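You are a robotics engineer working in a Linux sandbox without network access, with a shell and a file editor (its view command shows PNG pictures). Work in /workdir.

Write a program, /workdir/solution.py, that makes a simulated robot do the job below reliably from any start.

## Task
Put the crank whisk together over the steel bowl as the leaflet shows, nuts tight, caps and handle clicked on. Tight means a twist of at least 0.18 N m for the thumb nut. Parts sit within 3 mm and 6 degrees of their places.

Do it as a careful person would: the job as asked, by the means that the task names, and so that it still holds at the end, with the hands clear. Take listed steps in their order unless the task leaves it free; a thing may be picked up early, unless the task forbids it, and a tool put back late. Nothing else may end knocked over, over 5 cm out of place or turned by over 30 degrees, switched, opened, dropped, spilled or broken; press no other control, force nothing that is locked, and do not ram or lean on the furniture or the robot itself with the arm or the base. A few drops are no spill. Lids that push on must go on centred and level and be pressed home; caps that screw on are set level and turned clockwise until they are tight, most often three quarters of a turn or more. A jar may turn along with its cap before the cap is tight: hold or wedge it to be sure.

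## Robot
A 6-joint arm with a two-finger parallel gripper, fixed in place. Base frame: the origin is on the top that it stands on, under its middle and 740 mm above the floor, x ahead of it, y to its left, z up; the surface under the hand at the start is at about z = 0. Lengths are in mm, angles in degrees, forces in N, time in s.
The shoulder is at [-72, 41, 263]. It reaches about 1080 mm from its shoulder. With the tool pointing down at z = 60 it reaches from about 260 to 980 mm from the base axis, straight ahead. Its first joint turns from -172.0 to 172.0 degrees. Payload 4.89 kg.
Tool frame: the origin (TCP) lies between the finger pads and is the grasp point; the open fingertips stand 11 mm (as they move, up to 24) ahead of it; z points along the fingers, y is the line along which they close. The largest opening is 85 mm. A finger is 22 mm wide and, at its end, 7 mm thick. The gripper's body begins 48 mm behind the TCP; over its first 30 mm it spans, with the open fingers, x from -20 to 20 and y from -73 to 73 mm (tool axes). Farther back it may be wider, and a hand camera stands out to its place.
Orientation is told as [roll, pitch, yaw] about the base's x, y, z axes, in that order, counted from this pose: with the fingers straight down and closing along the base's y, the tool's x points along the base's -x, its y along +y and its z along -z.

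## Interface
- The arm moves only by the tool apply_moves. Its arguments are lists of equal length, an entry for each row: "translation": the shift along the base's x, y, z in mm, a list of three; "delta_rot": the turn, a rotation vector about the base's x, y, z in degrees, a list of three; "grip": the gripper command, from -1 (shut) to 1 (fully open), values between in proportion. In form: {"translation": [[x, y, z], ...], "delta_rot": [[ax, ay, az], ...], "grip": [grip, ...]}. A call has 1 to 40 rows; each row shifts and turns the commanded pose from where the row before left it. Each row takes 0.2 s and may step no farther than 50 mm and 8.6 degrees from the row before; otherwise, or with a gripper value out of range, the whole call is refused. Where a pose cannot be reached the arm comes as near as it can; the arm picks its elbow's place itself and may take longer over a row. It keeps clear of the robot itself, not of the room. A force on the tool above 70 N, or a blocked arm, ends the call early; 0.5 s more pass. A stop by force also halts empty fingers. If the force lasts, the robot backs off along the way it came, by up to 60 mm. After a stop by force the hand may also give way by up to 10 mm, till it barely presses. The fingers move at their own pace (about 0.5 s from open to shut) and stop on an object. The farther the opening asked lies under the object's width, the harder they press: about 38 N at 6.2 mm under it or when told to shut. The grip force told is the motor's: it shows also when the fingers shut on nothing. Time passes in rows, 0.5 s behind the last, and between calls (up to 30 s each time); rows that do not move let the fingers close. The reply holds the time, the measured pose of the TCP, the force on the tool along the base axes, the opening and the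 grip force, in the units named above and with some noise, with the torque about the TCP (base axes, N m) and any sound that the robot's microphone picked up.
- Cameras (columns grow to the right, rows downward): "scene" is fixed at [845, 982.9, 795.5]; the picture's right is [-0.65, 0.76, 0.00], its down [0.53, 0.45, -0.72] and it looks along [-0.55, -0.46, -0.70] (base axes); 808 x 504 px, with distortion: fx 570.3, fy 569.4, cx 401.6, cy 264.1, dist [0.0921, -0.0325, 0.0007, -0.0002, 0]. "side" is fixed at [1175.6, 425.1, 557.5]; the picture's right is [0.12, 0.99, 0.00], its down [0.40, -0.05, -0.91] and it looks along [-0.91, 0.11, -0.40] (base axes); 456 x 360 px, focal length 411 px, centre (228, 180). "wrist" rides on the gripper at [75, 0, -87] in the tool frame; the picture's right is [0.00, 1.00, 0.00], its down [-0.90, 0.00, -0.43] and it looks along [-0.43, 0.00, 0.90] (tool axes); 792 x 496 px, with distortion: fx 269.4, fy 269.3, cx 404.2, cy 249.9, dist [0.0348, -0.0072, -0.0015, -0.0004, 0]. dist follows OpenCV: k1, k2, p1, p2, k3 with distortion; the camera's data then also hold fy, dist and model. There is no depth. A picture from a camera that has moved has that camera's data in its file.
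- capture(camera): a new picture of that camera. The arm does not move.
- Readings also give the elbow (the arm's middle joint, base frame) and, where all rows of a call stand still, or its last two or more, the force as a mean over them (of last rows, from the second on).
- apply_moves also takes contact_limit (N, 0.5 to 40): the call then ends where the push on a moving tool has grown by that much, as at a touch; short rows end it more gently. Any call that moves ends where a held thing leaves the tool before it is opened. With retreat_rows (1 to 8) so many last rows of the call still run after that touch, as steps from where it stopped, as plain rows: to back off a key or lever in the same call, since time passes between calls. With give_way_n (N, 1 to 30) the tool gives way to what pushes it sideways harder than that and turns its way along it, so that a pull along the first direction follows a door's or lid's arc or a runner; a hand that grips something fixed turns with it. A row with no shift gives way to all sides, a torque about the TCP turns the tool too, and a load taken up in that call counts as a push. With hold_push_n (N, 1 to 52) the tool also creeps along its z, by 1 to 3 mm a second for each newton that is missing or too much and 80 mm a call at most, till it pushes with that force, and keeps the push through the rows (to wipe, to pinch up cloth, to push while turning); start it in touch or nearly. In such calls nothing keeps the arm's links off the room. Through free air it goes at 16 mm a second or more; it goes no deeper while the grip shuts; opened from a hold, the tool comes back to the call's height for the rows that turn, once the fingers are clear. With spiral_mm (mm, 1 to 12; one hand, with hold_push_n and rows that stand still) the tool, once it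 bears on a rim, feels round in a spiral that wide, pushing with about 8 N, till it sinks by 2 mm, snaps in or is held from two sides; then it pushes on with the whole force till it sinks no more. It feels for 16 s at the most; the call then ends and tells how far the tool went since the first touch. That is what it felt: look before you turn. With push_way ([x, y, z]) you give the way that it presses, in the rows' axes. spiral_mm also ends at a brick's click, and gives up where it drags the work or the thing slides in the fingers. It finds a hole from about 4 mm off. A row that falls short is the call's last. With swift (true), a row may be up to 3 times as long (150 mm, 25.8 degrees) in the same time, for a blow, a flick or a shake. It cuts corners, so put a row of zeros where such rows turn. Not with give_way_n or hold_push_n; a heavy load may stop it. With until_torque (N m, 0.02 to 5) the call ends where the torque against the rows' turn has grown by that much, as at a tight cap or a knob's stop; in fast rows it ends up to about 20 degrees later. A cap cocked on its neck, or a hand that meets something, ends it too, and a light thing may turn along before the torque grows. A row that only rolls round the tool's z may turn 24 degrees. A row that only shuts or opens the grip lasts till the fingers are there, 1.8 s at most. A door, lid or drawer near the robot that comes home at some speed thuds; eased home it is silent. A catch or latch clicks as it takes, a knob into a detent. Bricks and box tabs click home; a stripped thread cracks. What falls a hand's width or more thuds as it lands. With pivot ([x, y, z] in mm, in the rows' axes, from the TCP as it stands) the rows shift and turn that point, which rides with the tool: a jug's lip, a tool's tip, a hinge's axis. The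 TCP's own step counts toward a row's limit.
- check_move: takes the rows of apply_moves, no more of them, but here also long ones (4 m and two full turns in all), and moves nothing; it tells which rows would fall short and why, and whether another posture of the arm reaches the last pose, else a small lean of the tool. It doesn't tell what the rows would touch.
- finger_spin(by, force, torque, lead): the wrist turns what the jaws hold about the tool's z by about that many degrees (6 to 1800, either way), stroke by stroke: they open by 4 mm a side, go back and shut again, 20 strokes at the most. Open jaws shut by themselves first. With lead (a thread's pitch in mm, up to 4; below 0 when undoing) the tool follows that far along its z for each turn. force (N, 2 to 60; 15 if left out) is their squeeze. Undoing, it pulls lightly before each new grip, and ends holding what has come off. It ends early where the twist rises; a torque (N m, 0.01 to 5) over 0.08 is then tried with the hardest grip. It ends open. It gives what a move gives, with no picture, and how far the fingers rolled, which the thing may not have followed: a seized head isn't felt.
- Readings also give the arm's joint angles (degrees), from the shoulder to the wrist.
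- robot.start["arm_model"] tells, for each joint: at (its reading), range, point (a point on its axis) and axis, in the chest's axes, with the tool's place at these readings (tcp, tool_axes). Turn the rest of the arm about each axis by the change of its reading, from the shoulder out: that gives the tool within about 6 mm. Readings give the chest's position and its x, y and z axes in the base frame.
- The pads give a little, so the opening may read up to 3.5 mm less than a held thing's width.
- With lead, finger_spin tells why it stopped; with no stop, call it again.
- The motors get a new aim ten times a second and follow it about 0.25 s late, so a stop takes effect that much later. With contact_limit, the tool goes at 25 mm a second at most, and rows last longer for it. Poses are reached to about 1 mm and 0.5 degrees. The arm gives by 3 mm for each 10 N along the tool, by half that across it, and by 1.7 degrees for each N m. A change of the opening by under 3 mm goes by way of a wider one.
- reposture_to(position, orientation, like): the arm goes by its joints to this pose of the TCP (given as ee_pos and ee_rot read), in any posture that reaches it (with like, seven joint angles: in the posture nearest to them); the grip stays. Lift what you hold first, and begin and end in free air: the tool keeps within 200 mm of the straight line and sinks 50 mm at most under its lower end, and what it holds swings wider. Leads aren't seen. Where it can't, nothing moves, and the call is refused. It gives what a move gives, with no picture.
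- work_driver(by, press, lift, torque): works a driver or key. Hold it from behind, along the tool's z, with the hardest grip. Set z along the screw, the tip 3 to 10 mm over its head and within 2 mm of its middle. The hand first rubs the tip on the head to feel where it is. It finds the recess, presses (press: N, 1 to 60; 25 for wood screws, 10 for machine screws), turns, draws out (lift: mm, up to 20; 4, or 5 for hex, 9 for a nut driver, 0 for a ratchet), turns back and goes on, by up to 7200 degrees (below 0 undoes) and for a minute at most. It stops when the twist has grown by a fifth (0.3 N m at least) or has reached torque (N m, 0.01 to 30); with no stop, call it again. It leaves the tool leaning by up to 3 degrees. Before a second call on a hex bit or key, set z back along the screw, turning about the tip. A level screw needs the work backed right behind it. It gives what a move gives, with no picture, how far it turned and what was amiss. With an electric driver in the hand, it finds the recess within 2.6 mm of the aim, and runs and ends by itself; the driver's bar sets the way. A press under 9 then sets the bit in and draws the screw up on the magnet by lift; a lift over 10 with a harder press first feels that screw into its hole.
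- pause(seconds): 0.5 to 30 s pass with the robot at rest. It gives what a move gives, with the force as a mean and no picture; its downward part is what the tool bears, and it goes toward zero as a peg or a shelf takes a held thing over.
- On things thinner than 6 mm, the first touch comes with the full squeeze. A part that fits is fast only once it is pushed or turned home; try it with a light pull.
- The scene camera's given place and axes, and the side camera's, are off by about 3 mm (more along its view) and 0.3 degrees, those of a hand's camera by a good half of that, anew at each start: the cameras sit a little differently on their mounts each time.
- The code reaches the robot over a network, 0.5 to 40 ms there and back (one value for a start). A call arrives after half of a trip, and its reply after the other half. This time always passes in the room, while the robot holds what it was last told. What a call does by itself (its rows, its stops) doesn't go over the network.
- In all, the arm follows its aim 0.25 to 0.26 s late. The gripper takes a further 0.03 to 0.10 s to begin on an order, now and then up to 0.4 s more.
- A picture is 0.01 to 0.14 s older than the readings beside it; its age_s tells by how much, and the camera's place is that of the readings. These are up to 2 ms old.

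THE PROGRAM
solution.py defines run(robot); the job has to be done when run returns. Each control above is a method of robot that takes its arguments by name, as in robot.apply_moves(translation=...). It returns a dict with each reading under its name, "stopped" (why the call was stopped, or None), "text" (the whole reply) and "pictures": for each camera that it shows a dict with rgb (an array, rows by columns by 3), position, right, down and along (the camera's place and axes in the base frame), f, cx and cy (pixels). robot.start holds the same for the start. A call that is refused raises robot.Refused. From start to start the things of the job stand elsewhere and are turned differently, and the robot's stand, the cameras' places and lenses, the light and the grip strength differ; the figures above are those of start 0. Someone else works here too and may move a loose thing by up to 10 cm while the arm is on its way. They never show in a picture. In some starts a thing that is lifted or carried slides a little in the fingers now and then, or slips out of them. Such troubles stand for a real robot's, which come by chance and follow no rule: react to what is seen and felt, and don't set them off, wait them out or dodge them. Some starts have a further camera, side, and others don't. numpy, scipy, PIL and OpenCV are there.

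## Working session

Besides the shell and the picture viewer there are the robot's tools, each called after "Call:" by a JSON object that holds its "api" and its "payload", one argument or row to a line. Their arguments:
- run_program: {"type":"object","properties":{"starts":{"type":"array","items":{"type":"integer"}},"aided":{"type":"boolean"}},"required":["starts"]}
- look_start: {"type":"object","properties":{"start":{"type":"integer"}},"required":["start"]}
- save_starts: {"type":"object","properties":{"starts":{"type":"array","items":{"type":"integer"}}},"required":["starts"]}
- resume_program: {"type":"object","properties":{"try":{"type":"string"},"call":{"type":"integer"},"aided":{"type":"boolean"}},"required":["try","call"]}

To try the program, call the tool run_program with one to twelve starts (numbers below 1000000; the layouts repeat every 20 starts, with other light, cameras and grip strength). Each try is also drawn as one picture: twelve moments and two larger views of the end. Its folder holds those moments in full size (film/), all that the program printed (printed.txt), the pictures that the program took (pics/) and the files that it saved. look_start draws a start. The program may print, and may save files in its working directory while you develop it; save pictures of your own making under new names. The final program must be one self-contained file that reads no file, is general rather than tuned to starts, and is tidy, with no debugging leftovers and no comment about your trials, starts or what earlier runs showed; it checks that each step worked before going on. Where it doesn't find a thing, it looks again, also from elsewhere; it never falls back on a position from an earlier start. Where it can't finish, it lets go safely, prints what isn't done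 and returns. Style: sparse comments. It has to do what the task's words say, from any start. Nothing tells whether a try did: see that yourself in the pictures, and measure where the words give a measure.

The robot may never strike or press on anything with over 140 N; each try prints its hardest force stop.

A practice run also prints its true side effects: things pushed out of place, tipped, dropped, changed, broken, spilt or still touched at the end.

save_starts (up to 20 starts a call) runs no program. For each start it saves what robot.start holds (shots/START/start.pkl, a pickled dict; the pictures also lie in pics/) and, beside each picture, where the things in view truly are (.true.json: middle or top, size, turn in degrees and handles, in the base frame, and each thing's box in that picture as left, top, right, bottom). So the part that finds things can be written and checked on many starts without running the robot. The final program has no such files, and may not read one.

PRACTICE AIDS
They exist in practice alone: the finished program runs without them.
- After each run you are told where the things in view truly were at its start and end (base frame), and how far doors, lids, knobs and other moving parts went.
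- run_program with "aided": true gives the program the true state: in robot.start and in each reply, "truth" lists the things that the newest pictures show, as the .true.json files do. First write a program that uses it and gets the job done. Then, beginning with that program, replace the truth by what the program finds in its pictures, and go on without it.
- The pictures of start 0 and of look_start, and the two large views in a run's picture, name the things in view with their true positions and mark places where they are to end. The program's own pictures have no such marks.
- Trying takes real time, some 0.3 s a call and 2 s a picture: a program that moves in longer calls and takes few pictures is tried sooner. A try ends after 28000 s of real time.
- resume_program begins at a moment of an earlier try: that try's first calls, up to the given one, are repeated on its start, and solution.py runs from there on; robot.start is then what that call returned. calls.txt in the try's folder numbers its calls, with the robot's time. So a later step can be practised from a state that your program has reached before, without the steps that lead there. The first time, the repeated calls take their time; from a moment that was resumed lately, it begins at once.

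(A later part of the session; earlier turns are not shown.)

```bash
cd /workdir && ls && wc -l src/*.py
```

```text
__pycache__
build.py
cal.py
dev.py
e40.py
e41.py
ed.py
ev.py
exp_rest.py
geo.py
lay.py
layouts.pkl
leaf.py
lg.sh
lib0.py
lib1.py
lint.py
mkdrops.py
ok.py
paper
paper.py
pics
pq.sh
pr.sh
runs
rv.py
sc.py
shots
show.py
solution.py
src
src023
src025
src026
src030
src031
src033
start0
steps1.py
survey0.py
survey1.py
syn.py
t1.py
t10.py
t11.py
t12.py
t13.py
t14.py
t15.py
t16.py
t17.py
t18.py
t19.py
t2.py
t20.py
t21.py
t22.py
t23.py
t24.py
t25.py
t26.py
t27.py
t28.py
t29.py
t3.py
t30.py
t31.py
t32.py
t33.py
t34.py
t35.py
t36.py
t37.py
t38.py
t39.py
t4.py
t40.py
t41.py
t42.py
t43.py
t44.py
t45.py
t46.py
t47.py
t48.py
t49.py
t5.py
t50.py
t51.py
t52.py
t53.py
t54.py
t55.py
t56.py
t57.py
t58.py
t59.py
t6.py
t60.py
t61.py
t62.py
t63.py
t64.py
t65.py
t66.py
t67.py
t68.py
t69.py
t7.py
t70.py
t71.py
t72.py
t73.py
t74.py
t75.py
t76.py
t77.py
t78.py
t79.py
t8.py
t80.py
t81.py
t82.out
t82.py
t83.pkl
t83.py
t84.out
t84.pkl
t84.py
t9.py
topv.py
tr.py
truth.py
tv.py
v
whisks.pkl
woods.pkl
   239 src/a_geometry.py
   121 src/b_parts.py
   187 src/c_vision.py
   256 src/d_finding.py
   162 src/e_arm.py
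   125 src/f_room.py
   360 src/g_scene.py
   308 src/h_plans.py
   500 src/i_job.py
    60 src/z_debug.py
  2318 total
```

```bash
cd /workdir && cat paper.py && ls paper && (nohup python3 paper.py 4 44 > paper/out_4_44.txt 2>&1 &) ; sleep 1; cat src/i_job.py
```

```text
# paper.py a b : the job with a perfect arm and perfect sight on made-up layouts a..b
import os; os.environ['OMP_NUM_THREADS']=os.environ['OPENBLAS_NUM_THREADS']='1'
from rv import *
import dev,time,types
LAY=pickle.load(open('/workdir/layouts.pkl','rb')); LOG=[]
def text(x): return np.round(x,1) if isinstance(x,(float,np.ndarray,np.floating)) else x
dev.log=lambda *a:LOG.append(' '.join(str(text(x)) for x in a))
def made_up(seed):
    r=np.random.default_rng(seed)
    while True:
        a,b=r.integers(20,size=2); F=Pose(*LAY[a]['F']); F=F.shifted(np.r_[r.uniform(-25,25,2),0])
        T={}
        for k,p,R in LAY[b]['things']: T.setdefault(k,Pose(p,R))
        if b in (9,13): T.update(bowl=upright(np.array([-380.,190,0])),ring=upright(np.array([-280.,-60,0])),bridge=upright(np.array([0.,110,0])))
        things=[]
        for k in ('stand','rack','leaflet','bridge','bowl','ring'):
            j=0 if k=='leaflet' else 12
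            things.append(Thing(k,F@upright(flat(T[k].p)+np.r_[r.uniform(-j,j,2),0],T[k].yaw+r.uniform(-j,j)/4)))
        rack=things[1]; s=np.sign((F.inverse()@rack.pose).R[0,0]); things.append(Thing('funnel',rack.pose@Pose([80*s,0,84])))
        def free(t,others,g): return Obstacles([MOUNT_PLATE,*[x for o in others for x in o.solids]]).gap(t.skin)>g
        if not all(free(t,things[:i],4) for i,t in enumerate(things[:6]) if t.kind!='leaflet'): continue
        if max(norm(flat(t.pose.p-SHOULDER)) for t in things)>940 or norm(flat(things[5].pose.p-SHOULDER))<150: continue
        for k in ['whisk','whisk','crank','handle','blue cap']+2*['gear','nut','cap','spacer']:
            for _ in range(999):
                p=np.r_[r.uniform(30,545),r.uniform(-350,310),0]
                if p[1]>60 and r.random()<.55: continue
                t=Thing(k,F@resting(k,85 if k=='whisk' else 0,r.uniform(0,360)).shifted(p))
                if 200<norm(flat(t.pose.p-SHOULDER))<985 and free(t,things,10): things.append(t); break
        return F,things,(a,b)
class PArm(Arm):
    def __init__(s,tool):
        s.at=s.aim=tool; s.opening=85.; s.heard=''; s.held=s.lost=None; s.span=0; s.reply=dict(stopped=None,force=[0,0,4.],time_s=0.)
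    tool=pose=property(lambda s:s.at); width=property(lambda s:s.span if s.held else s.opening)
    def send(s,poses,**o): s.at=s.aim=poses[-1]; return s.reply
    def reaches(s,poses): return True
    def follow(s,poses,step,**o): s.send(poses)
    def feel(s,goal,*a): s.send([goal]); return True
    def settle(s,goal,*a): s.send([goal])
    def ease(s): pass
class PScene(Scene):
    def picture(s): return s.lens
    def survey(s): pass
    def measure(s,thing,*a,**k):
        n=len(s.look_at(thing)) if thing.kind not in('whisk','bridge','crank','ring') else 3
        if n<2: LOG.append(f'FEW VIEWS {thing.kind} {n}')
        return True
    def examine(s,t): return True
    def seek(s,t): s.tries=getattr(s,'tries',0)+1; assert s.tries<2,'dead end '+t.kind
class PJob(Job):
    def confirm(s,t): pass
    def regard(s): return True
    def in_sight(s,*a): return True
    def take_hold(s,t,tool): t.hand_over(s.arm); s.arm.held,s.arm.span=t,s.grip.width; return True
    def lower(s,t,goal,joint,sp): s.arm.send([goal@t.seat.inverse()]); return True
    def tighten(s,t,goal): s.release(None)
def setup(seed):
    F,things,ab=made_up(seed); v=pic('/workdir/runs/033_start55',1)
    arm=PArm(tool_pose(flat(SHOULDER)+unit(flat(things[1].pose.p-SHOULDER))*550+350*Z,bearing(things[1].pose.p)))
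    keep=dev.Arm,dev.Scene; sc=PScene.__new__(PScene); dev.Arm,dev.Scene=(lambda r:arm),(lambda r,a:sc)
    j=PJob(types.SimpleNamespace(Refused=KeyError)); dev.Arm,dev.Scene=keep
    sc.arm,sc.lens,sc.mount,sc.things,sc.table,sc.half=arm,v,v.mount,things,F,np.array([675.,432.])
    sc.walls,sc.unknown,sc.reserved,sc.misses,sc.fallen=[],[],[],[],set(); sc.raise_walls()
    return j,F,ab
def one(seed):
    LOG.clear(); t0=time.process_time(); j,F,ab=setup(seed); end='ok'
    try: j.assemble()
    except Exception as e: end=f'FAIL {e!r} done {j.done} '+str([(F.into(t.pose.p)[:2].round().tolist(),round(norm(flat(t.pose.p-SHOULDER)))) for t in j.scene.all(ORDER[min(j.done,16)]) if t.host is None])
    os.makedirs('/workdir/paper',exist_ok=True); open(f'/workdir/paper/{seed}.txt','w').write('\n'.join(LOG))
    P=[l.split() for l in LOG if l.startswith('  plan')]; hard=[(l.split()[1],re.search(r'(\S+) \[',l)[1]) for l in LOG if l.startswith('  plan') and float(re.search(r'(\S+) \[',l)[1])>19]
    return f"{seed} {int(ab[0])}/{int(ab[1])} {end} picks {len(P)} hard {hard} {[l[:40] for l in LOG if l.startswith(('TROUBLE','FEW','  drag','  rack'))][:5]} {time.process_time()-t0:.0f}s"
import re
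if __name__=='__main__':
    from multiprocessing import Pool
    seeds=range(int(sys.argv[1]),int(sys.argv[2])) if len(sys.argv)==3 else list(map(int,sys.argv[2:]))
    with Pool(2) as P:
        for r in P.imap_unordered(one,seeds): print(r,flush=True)
0.txt
1.txt
2.txt
3.txt


# ---------------------------------------------------------------- the job

# How far over its seat a part first meets its host, the push that seats it, and the way it must still be screwed down.
Joint = collections.namedtuple("Joint", "entry force thread clicks", defaults=(0.0, False))
JOINTS = {"ring": Joint(5, 6), "bowl": Joint(12, 6), "spacer": Joint(65, 8), "bridge": Joint(25, 8), "nut": Joint(13, 6, thread=8),
          "whisk": Joint(99, 6), "gear": Joint(28, 6), "cap": Joint(10, 6, clicks=True), "funnel": Joint(28, 6), "crank": Joint(57, 8),
          "handle": Joint(18, 6, clicks=True), "blue cap": Joint(12, 6, clicks=True)}
ORDER = ["ring", "bowl", "spacer", "spacer", "bridge", "nut", "nut", "whisk", "whisk", "gear", "gear", "cap", "cap", "funnel", "crank",
         "handle", "blue cap"]
TURNING = {"nut": 90.0, "gear": 35.0}
CENTRED = {"ring": 1.8, "bowl": 1.5}
NUT_TORQUE, NUT_PITCH = 0.28, 1.25
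AWKWARD = 10.0


class Job:
    def __init__(self, robot):
        self.robot, self.arm = robot, Arm(robot)
        self.scene = Scene(robot, self.arm)
        self.mishaps = (Trouble, robot.Refused, ValueError, IndexError)  # the last two: a fit to poor pictures may break down
        self.grip, self.lay, self.plainness = None, None, 0.0  # of the held part: how it is held, how it lay, how well it was seen
        self.safe, self.done = None, 0
        self.barred, self.located, self.askew, self.holds = [], set(), set(), {}

    def assemble(self):
        self.scene.survey()
        stand = self.make_room()
        recess, top = Pose(18 * Z), upright(133 * Z, 0 if stand.pose.into(SHOULDER)[1] < 0 else 180)
        self.clear_site([*Thing("bowl", stand.pose @ recess).solids, *Thing("bridge", stand.pose @ top).solids])
        self.install("ring", stand, recess)
        bowl = self.install("bowl", stand, recess)
        for side in (-1, 1):
            self.install("spacer", stand, Pose([side * POST, 0, 93]))
        bridge = self.install("bridge", stand, top)
        for side in (-1, 1):
            self.install("nut", stand, Pose([side * POST, 0, 145]))
        whisks = [self.install("whisk", bridge, Pose([side * SPINDLE, 0, 12])) for side in (-1, 1)]
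        for whisk in whisks:
            self.install("gear", whisk, Pose(4 * Z))
        for whisk in whisks:
            self.install("cap", whisk, Pose(22 * Z))
        self.install("funnel", bridge, Pose([0, TAB, -16]))
        crank = self.install("crank", bridge, Pose(16 * Z))
        handle = self.install("handle", crank, Pose([CRANK_ARM, 0, 45]))
        self.install("blue cap", bridge, Pose(61 * Z))
        self.adjust(crank, handle, self.crank_correction, 2.5)
        self.locate(stand)
        self.adjust(bowl, bowl, self.centring, 2.2)

    def install(self, kind, host, seat):
        self.barred = []
        for attempt in range(12):
            log("==", kind, attempt, self.arm.reply["time_s"], time.process_time())  #D
            if self.done >= UNTIL: raise Missing("the test ends here")  #D
            try:
                self.recover()
                self.find_lost(host.pose @ seat)
                if host not in self.located:
                    self.locate(host)
                self.goal = host.pose @ seat  #D
                thing = self.fetch(kind, host.pose @ seat)
                self.build_in(thing, host, seat)
                if kind in CENTRED:
                    self.adjust(thing, thing, self.centring, CENTRED[kind])
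                self.done += 1
                return thing
            except self.mishaps as mishap:
                log("TROUBLE", str(mishap), "" if isinstance(mishap, Trouble) else traceback.format_exc())  #D
                reason = mishap
        raise Trouble(f"the {kind} could not be built in: {reason}")

    def recover(self):
        """Backs out of whatever went wrong, and sets down a held part."""
        if self.arm.lost is not None and self.arm.opening < 8:
            self.arm.grip(8)
        if self.safe is not None:
            safe, self.safe = self.safe, None
            self.arm.follow([safe], 8)
        if self.arm.held is not None:
            self.set_down()

    def find_lost(self, goal=None):
        thing, self.arm.lost = self.arm.lost, None
        if thing is not None and not (goal and self.fell_into_place(thing, goal)):
            thing.fell = True
            self.scene.seek(thing)

    def fell_into_place(self, thing, goal):
        """Whether a part that was let go over its seat is now on it or part of the way down."""
        if norm(flat(thing.pose.p - goal.p)) > 15:
            return False
        poses = [Pose(goal.p + height * Z, thing.pose.R) for height in np.arange(0, JOINTS[thing.kind].entry, 7)]
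        thing.pose = poses[0]
        return self.scene.measure(thing, slides(Z), poses) and self.in_sight(thing, self.scene.picture())

    def leave(self):
        """Ends with an empty hand, clear of everything."""
        for attempt in range(3):
            try:
                self.recover()
                any(self.scene.travel(self.arm.aim.shifted(rise * Z)) for rise in (90, 45))
                return
            except self.mishaps:
                continue

    # ------------------------------------------------------------ taking and setting down

    def plan_to_build(self, thing, goal):
        grips = [grip for grip in grips_of(thing) if grip.cost < MAKESHIFT and (thing.kind != "nut" or grip.tool.axis[2] < -0.999)]
        return choose(self.scene, thing, grips, [goal], JOINTS[thing.kind].entry, TURNING.get(thing.kind, 0), self.barred)

    def plan_to_move(self, things, without=()):
        """A way to put one of the things on a free spot: turned up if it has tipped over, or else as it lies."""
        def plan(thing, tilt):
            spots = free_spots(self.scene, thing, tilt, thing.pose.roll)
            return choose(self.scene, thing, grips_of(thing), spots, 0, 0, self.barred, without)

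        return cheapest(plan(thing, righted(thing.kind, thing.pose.tilt)) or tipped(thing) and plan(thing, thing.pose.tilt)
                        for thing in things)

    def plan_to_clear(self, things, moved):
        """A way to move the nearest loose part that makes it harder to get at one of these things."""
        def distance(other):
            return min(norm(flat(other.pose.p - thing.pose.p)) for thing in things)

        near = [other for other in self.scene.things
                if other.host is None and other.kind in JOINTS and other not in moved and 0 < distance(other) < 190]
        free = self.plan_to_move(things, near)
        if free is None:
            return None
        tool = free.thing.pose @ free.spin @ free.grip.tool
        way = passing(tool, [free.back]) + passing(tool, free.lift) + [tool]
        hand = np.vstack([pose.out(points) for pose in way for points in (*hand_skin(round(free.grip.opening)),
                                                                          free.grip.tool.into(skin_of(free.thing.kind)))])
        gaps = {other: Obstacles(other.solids).gap(hand) for other in near}
        plans = (self.plan_to_move([other]) for other in sorted(near, key=gaps.get)[:2] if gaps[other] < 12)
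        return next(filter(None, plans), None)

    def next_move(self, things, goal, moved):
        """A plan to build one of the things in, or else to move it or a neighbour; tells which of the two it is."""
        direct = cheapest(self.plan_to_build(thing, goal) for thing in things)
        if direct and direct.cost < AWKWARD:
            return direct, True
        things = [thing for thing in things if tipped(thing) or thing not in moved]
        aside = self.plan_to_move(things)
        if things and not (aside and aside.cost - aside.grip.cost < AWKWARD):
            aside = cheapest([aside, self.plan_to_clear(things, moved)])
        return (direct, True) if direct and not (aside and aside.cost + 2 < direct.cost) else (aside, False)

    def fetch(self, kind, goal):
        """Takes a loose part in a way that suits its seat; first makes room or moves it if there is no good way."""
        moved = []
        for attempt in range(6):
            plan, direct = self.next_move(self.scene.loose(kind), goal, moved)
            if plan is None:
                break
            self.pick(plan)
            if direct:
                return plan.thing
            self.set_down()
            moved.append(plan.thing)
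        self.barred = []
        self.scene.seek(self.scene.loose(kind)[0])
        raise Trouble("no way to take it")

    def in_sight(self, thing, view):
        share = likeness(thing, [view], self.scene.cover(thing))
        log("   share", share or -1.0)  #D
        return share is None or share > 0.5

    def confirm(self, thing):
        """Makes sure that a loose part is where it is taken to be."""
        scene = self.scene
        view, before = scene.picture(), thing.pose
        matched = scene.refine(thing, [view], 5, doubt=4)
        log("  confirm", thing.pose.p, thing.pose.p - before.p, matched)  #D
        share = likeness(thing, [view], scene.cover(thing))
        if share is not None and matched < (0.45 if share < 0.5 else 0.12 if thing.kind in VIVID and share > 0.8 else 0.25):
            scene.seek(thing)
            raise Trouble("it is not where it was")

    def pick(self, plan):
        arm, thing, self.grip = self.arm, plan.thing, plan.grip
        log("  plan", thing.kind, thing.pose.tilt, angle_between(plan.grip.tool.axis, -Z), plan.grip.width, plan.grip.opening, plan.cost, plan.lift)  #D
        tool = thing.pose @ plan.spin @ plan.grip.tool
        if not (self.scene.travel(tool.shifted(plan.back), plan.grip.opening) and arm.reaches([tool])):
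            self.barred.append(tool)
            raise Trouble("no way there")
        self.confirm(thing)
        thing.pose = thing.pose @ plan.spin
        tool, self.lay = thing.pose @ plan.grip.tool, thing.pose
        self.safe = tool.shifted(plan.back)
        arm.settle(self.safe, 1.5)
        if not arm.feel(tool.shifted(0.03 * plan.back), 12):
< truncated lines 277-282 >
...st = thing
            arm.grip(plan.grip.opening)
            raise Trouble("the grasp missed")
        self.safe = tool.shifted(plan.lift[-1])
        if not all(arm.feel(tool.shifted(shift), 15) for shift in plan.lift):
            self.barred.append(tool)
            arm.feel(tool, 8)
            self.release(None)
            raise Trouble("it is caught")
        self.safe = None
        if DROPS and DROPS[0][0] == thing.kind: test_drop(self)  #D

    def take_hold(self, thing, tool):
        """Notes how the part sits in the shut fingers, if they have it as planned."""
        arm, grip = self.arm, self.grip
        log("  width", arm.width, grip.width)  #D
        if abs(arm.width - grip.width + 0.5) > (4 if grip.cost < MAKESHIFT else 9) or arm.width < 0.6:
            return False
        pose = arm.tool @ grip.tool.inverse().shifted(arm.tool.into(tool.p) * (X + Z))
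        views, cover, lever = [self.scene.picture()], self.scene.cover(thing), pose.p - arm.tool.p
        if thing.kind == "bowl":
            seen, matched = fit(thing.shape, pose, views, np.r_[swings(Z, lever=lever), slides(Z), swings(X, Y, lever=lever)], cover, 5, True, 6)
            log("   hangs", seen.tilt, pose.tilt, matched)  #D
            if matched < 0.35 or angle_between(seen.axis, pose.axis) > 4:
                self.barred.append(tool)
                return False
        seen, matched = fit(thing.shape, pose, views, slides(unit(cross(Z, arm.tool.R[:, 1]))), cover, 6, True, 1.0)
        log("   held", (seen.p - pose.p) @ arm.tool.R, matched)  #D
        thing.pose, self.plainness = seen if matched > 0.45 else pose, matched
        if norm(thing.pose.p - pose.p) > 4 and grip.cost < MAKESHIFT:
            return False
        thing.hand_over(arm)
        arm.held, arm.span = thing, arm.width
        return True

    def regard(self):
        """Measures how the held part has slid or swung in the fingers; tells whether it is still made out there."""
        thing = self.arm.held
        views, cover, least = [self.scene.picture()], self.scene.cover(thing), 0.45
        pose, matched = fit(thing.shape, thing.pose, views, slides(Z), cover, 9, True)
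        log("  in hand", pose.p[2] - thing.pose.p[2], matched)  #D
        if matched < least and thing.kind in CENTRED:
            (pose, matched), least = fit(thing.shape, thing.pose, views, dangling(thing.pose, self.arm.tool), cover, 16, True, 6), 0.4
            log("  swung", pose.p - thing.pose.p, pose.tilt, matched)  #D
        if matched > least and norm(pose.p - thing.pose.p) > 1.2:
            thing.pose = pose
        return matched > min(0.4 * self.plainness, 0.24)

    def carry(self, seats, entry, turning=0.0):
        """Takes the held part over the handiest of the seats; returns its pose there, or None if there is no way."""
        thing = self.arm.held
        for strain, pose in placings(self.scene, thing, self.grip.tool, self.grip.width + 10, seats, entry, turning, 8):
            tool = pose @ thing.seat.inverse()
            if self.scene.travel(tool.shifted((entry + POISE) * Z)) and self.arm.reaches(line(self.arm.aim, tool.shifted(2 * Z))):
                self.safe = self.arm.aim
                return pose
        return None

    def release(self, host):
        arm = self.arm
        thing = arm.let_go(host)
        roomy = Clearance(self.scene.solids(thing), self.grip.opening).of_hand(arm.tool) > 1
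        arm.grip(self.grip.opening if roomy else self.grip.width + 10)
        self.withdraw(thing)

    def withdraw(self, thing):
        arm, self.safe = self.arm, None
        clearance = Clearance(self.scene.solids(thing), arm.opening)
        way = easiest_way_in(clearance, arm.aim, thing, lambda way: arm.reaches(line(arm.aim, arm.aim.shifted(way))))[1]
        with contextlib.suppress(Trouble):
            arm.follow([arm.aim.shifted(way)], 12)

    def set_down(self):
        """Puts the held part on bare table: as it should stand if the grasp allows that, else as it is held."""
        arm, scene, thing = self.arm, self.scene, self.arm.held
        tilt, roll = self.lay.tilt, self.lay.roll
        rest = self.carry(free_spots(scene, thing, righted(thing.kind, tilt), roll), 0) or self.carry(free_spots(scene, thing, tilt, roll), 0)
        if rest is None:
            raise Trouble("no way to a free spot")
        self.regard()
        arm.feel(rest.shifted(6 * Z) @ thing.seat.inverse(), 8)
        if arm.press(4, 10)["force"][2] < 1.5 and thing.skin[:, 2].min() < -12:
            scene.reserved = [*scene.reserved, rod(150, 0, 50, *rest.p[:2])]
            raise Trouble("nothing bears it there")
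        arm.ease()
        self.release(None)
        thing.pose = Pose(flat(thing.pose.p) + resting(thing.kind, rest.tilt, 0, roll).p[2] * Z, rest.R)
        if not (thing.fell and thing.kind in TILTS and scene.examine(thing)):
            self.confirm(thing)

    # ------------------------------------------------------------ building in

    def locate(self, host):
        """Measures a part that others are to go on; tells whether it was seen."""
        self.located.add(host)
        if host.kind == "crank":
            return self.scene.measure(host, TURN, [host.pose @ spin for spin in spins(15)], LEVER, 10)
        return self.scene.measure(host, SLIDE if host.kind == "whisk" else SLIDE_TURN, search=8)

    def build_in(self, thing, host, seat):
        arm, joint = self.arm, JOINTS[thing.kind]
        goal = self.carry([host.pose @ seat], joint.entry, TURNING.get(thing.kind, 0))
        if goal is None:
            raise Trouble("no way to its place")
        seat = host.pose.inverse() @ goal
        for attempt in range(2):
            if not self.regard():
                thing.fell = True
                raise Trouble("it has shifted in the fingers")
            start = (goal @ thing.seat.inverse()).shifted((joint.entry + 7) * Z)
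            if arm.feel(start, 8):
                arm.settle(start)
            if self.lower(thing, goal, joint, 3 + 2 * attempt):
                break
            arm.follow([arm.aim.shifted((self.safe.p[2] - arm.aim.p[2]) * Z), self.safe], 6)
        else:
            self.located.discard(host)
            thing.fell = True
            self.set_down()
            raise Trouble("it does not go in")
        arm.ease()
        self.holds[thing] = self.grip._replace(tool=host.pose.inverse() @ arm.tool)
        if joint.thread:
            self.tighten(thing, goal)
        else:
            self.release(None)
        thing.host, thing.seat = host, seat
        if not self.in_sight(thing, self.scene.picture()) and not self.scene.measure(thing, SLIDE):
            thing.hand_over(None)
            arm.lost = thing
            raise Trouble("it did not stay in its place")

    def lower(self, thing, goal, joint, spiral):
        """Lets the held part down to its seat by feel; tells whether it is home."""
        arm, close = self.arm, 7 if thing.kind == "ring" else min((joint.entry - joint.thread) / 2, 4.5)
        arm.heard = ""

        def left():
            return thing.pose.p[2] - goal.p[2] - joint.thread

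        def clicked():
            return joint.clicks and arm.heard.rfind("snap") > arm.heard.rfind("pop")

        for stage in range(4):
            before = np.inf
            while -6 < left() < before - 2 and not clicked():
                before = left()
                arm.press(joint.force, int(np.clip(before, 0, 75) / 3) + 4)
                log("   at", thing.pose.p - goal.p, np.array(arm.reply["force"]))  #D
            before = left()
            if before < close or before > min(joint.entry + 10, 85) or clicked():
                break
            if thing.kind == "gear" and 11 < before < 21:
                axis, start = Pose(thing.pose.p), arm.aim
                angles = [*np.arange(2, 33, 2.0), *np.arange(24, -33, -2.0)][:40]
                arm.send([axis @ upright(ZERO, angle) @ axis.inverse() @ start for angle in angles],
                         hold_push_n=joint.force, push_way=[0, 0, -1])
            else:
                arm.press(joint.force, spiral_mm=spiral)
            log("   felt", thing.pose.p - goal.p, np.array(arm.reply["force"]))  #D
            if left() > before - 1.5:
                wedged = "held from two sides" in (arm.reply["stopped"] or "")
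                self.regard()
                close += 3 * (wedged and joint.entry - joint.thread > 10)
                break
        if not clicked() and (norm(flat(thing.pose.p - goal.p)) > 4.5 or not -7 < left() < close):
            return False
        for force in (10, 14, 19) if joint.clicks else ():
            if not clicked():
                arm.press(force, 6)
                log("   push", force, thing.pose.p - goal.p, np.array(arm.reply["force"]))  #D
        return clicked() or not joint.clicks

    def tighten(self, thing, goal):
        arm, top = self.arm, self.arm.tool.p[2]
        arm.let_go(None)
        arm.heard = ""
        for attempt in range(5):
            if "rose to the torque" not in arm.heard:
                arm.take(self.robot.finger_spin(by=1800, force=15, torque=NUT_TORQUE, lead=NUT_PITCH))
                log("   spun", top - arm.tool.p[2], arm.width)  #D
        thing.pose = thing.pose.shifted((arm.tool.p[2] - top) * Z)
        tight = "rose to the torque" in arm.heard and thing.pose.p[2] - goal.p[2] < 4.5
        arm.grip(max(arm.width, 42))
        self.withdraw(thing)
        if not tight:
            raise Trouble("it does not run down tight")

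    # ------------------------------------------------------------ moving things a little

    def nudge(self, thing, grip, goal, force, rise=0.0):
        """Takes hold of a part where the grip's tool is and slides it to the goal; returns the pose at which the hand let go."""
        arm, tool = self.arm, grip.tool
        try:
            if self.scene.travel(tool.shifted(-50 * tool.axis), grip.opening):
                self.safe = arm.aim
                if arm.feel(tool, 10):
                    arm.settle(tool)
                    arm.grip(0)
                    grasp = thing.pose.inverse() @ arm.tool
                    way = [(pose @ grasp).shifted(rise * Z) for pose in (thing.pose, *line(thing.pose, goal))]
                    arm.follow([*way, goal @ grasp], 2, contact_limit=force)
                    arm.settle(goal @ grasp, 0.4)
                    thing.pose, tool = goal, arm.tool
        finally:
            if self.safe is not None:
                self.safe = arm.aim.shifted(-50 * arm.aim.axis)
                arm.grip(grip.opening)
                self.recover()
        return tool

    def make_room(self):
        """Pulls the stand forward where it is too near the robot for the nuts to be turned; returns it."""
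        scene = self.scene
        for attempt in range(10):
            stand = scene.loose("stand")[0]
            grip, goal, met = way_to_drag(scene, stand) or (None, None, [])
            if grip is None:
                break
            log("  drag", grip.tool.p, grip.tool.axis, goal.p - stand.pose.p, goal.yaw - stand.pose.yaw, len(met))  #D
            if met:
                scene.reserved = Thing("stand", goal).solids
                self.put_aside(self.plan_to_move(met))
                continue
            with contextlib.suppress(*self.mishaps):
                self.nudge(stand, grip, goal, 40, 8)
            if not self.locate(stand):
                scene.seek(stand)
        return scene.loose("stand")[0]

    def put_aside(self, plan):
        with contextlib.suppress(*self.mishaps):
            if plan is not None:
                self.pick(plan)
        with contextlib.suppress(*self.mishaps):
            self.recover()
        self.find_lost()

    def clear_site(self, site):
        """Moves away the parts that these solids, once they are built up, would make hard to reach."""
        scene = self.scene
        scene.reserved = site
        for thing in [thing for thing in scene.things if thing.kind in JOINTS and thing.kind not in HOLLOW]:
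            if self.arm.held is None and thing in scene.things and Obstacles(site).gap(thing.skin, far=200) < 130:
                scene.unknown = site
                later = self.plan_to_move([thing])
                scene.unknown = []
                now = self.plan_to_move([thing]) if later is None or later.cost > AWKWARD else None
                log("  site", thing.kind, now and now.cost, later and later.cost)  #D
                if now and (later is None or later.cost > now.cost + 5):
                    self.put_aside(now)

    def centring(self, thing, within):
        """Checks that the ring or the bowl lies level; returns where it must go if it is off the stand's middle."""
        scene, level = self.scene, upright(flat(thing.pose.p) + 18 * Z)
        if thing.kind == "ring":
            seen = scene.measure(thing, np.r_[SHIFT, swings(X, Y)], [level, level.shifted(4 * Z)], search=8, least=0.6)
            askew = (seen or scene.examine(thing)) and (thing.pose.tilt > 1.6 or thing.pose.p[2] > 20.2)
        else:
            seen = scene.measure(thing, SLIDE, [level], search=8, least=0.42)
            askew = not seen and scene.examine(thing) and (thing.pose.tilt > 3.5 or thing.pose.p[2] > 21.5)
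        if askew:
            self.located.discard(thing.host)
            thing.hand_over(None)
            raise Trouble(f"the {thing.kind} sits askew")
        return thing.host.pose @ Pose(thing.seat.p * Z, thing.seat.R) if norm(flat(thing.seat.p)) > within else None

    def crank_correction(self, crank, within):
        self.locate(crank)
        return crank.host.pose @ Pose(crank.seat.p) if abs(crank.seat.yaw) > within else None

    def adjust(self, thing, handle, correction, within):
        """Takes hold again and moves a built-in part to the pose that correction asks for, if any."""
        self.askew.discard(thing.kind)
        for attempt in range(5):
            goal, last = correction(thing, within), self.holds[handle]
            log("  adjust", thing.kind, thing.seat.p, thing.seat.yaw)  #D
            if goal is None:
                return
            grip = hold_on(self.scene, handle, last._replace(tool=handle.host.pose @ last.tool))
            with contextlib.suppress(*self.mishaps):
                tool = self.nudge(thing, grip, goal, 10, float(thing is handle))
                self.holds[handle] = grip._replace(tool=handle.host.pose.inverse() @ tool)
        self.askew.add(thing.kind)


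def run(robot):
    pick_test(robot)  #D
    job = Job(robot)
    try:
        job.assemble()
    except (Missing, *job.mishaps) as trouble:
        log("STOPPED", traceback.format_exc())  #D
        print(f"Stopped, as {trouble}. Not built in: {', '.join(ORDER[job.done:]) or 'nothing'}.")
    finally:  #D
        dump(job.scene)  #D
    job.leave()
    if job.askew:
        print(f"Not quite in its place: {', '.join(sorted(job.askew))}.")
```

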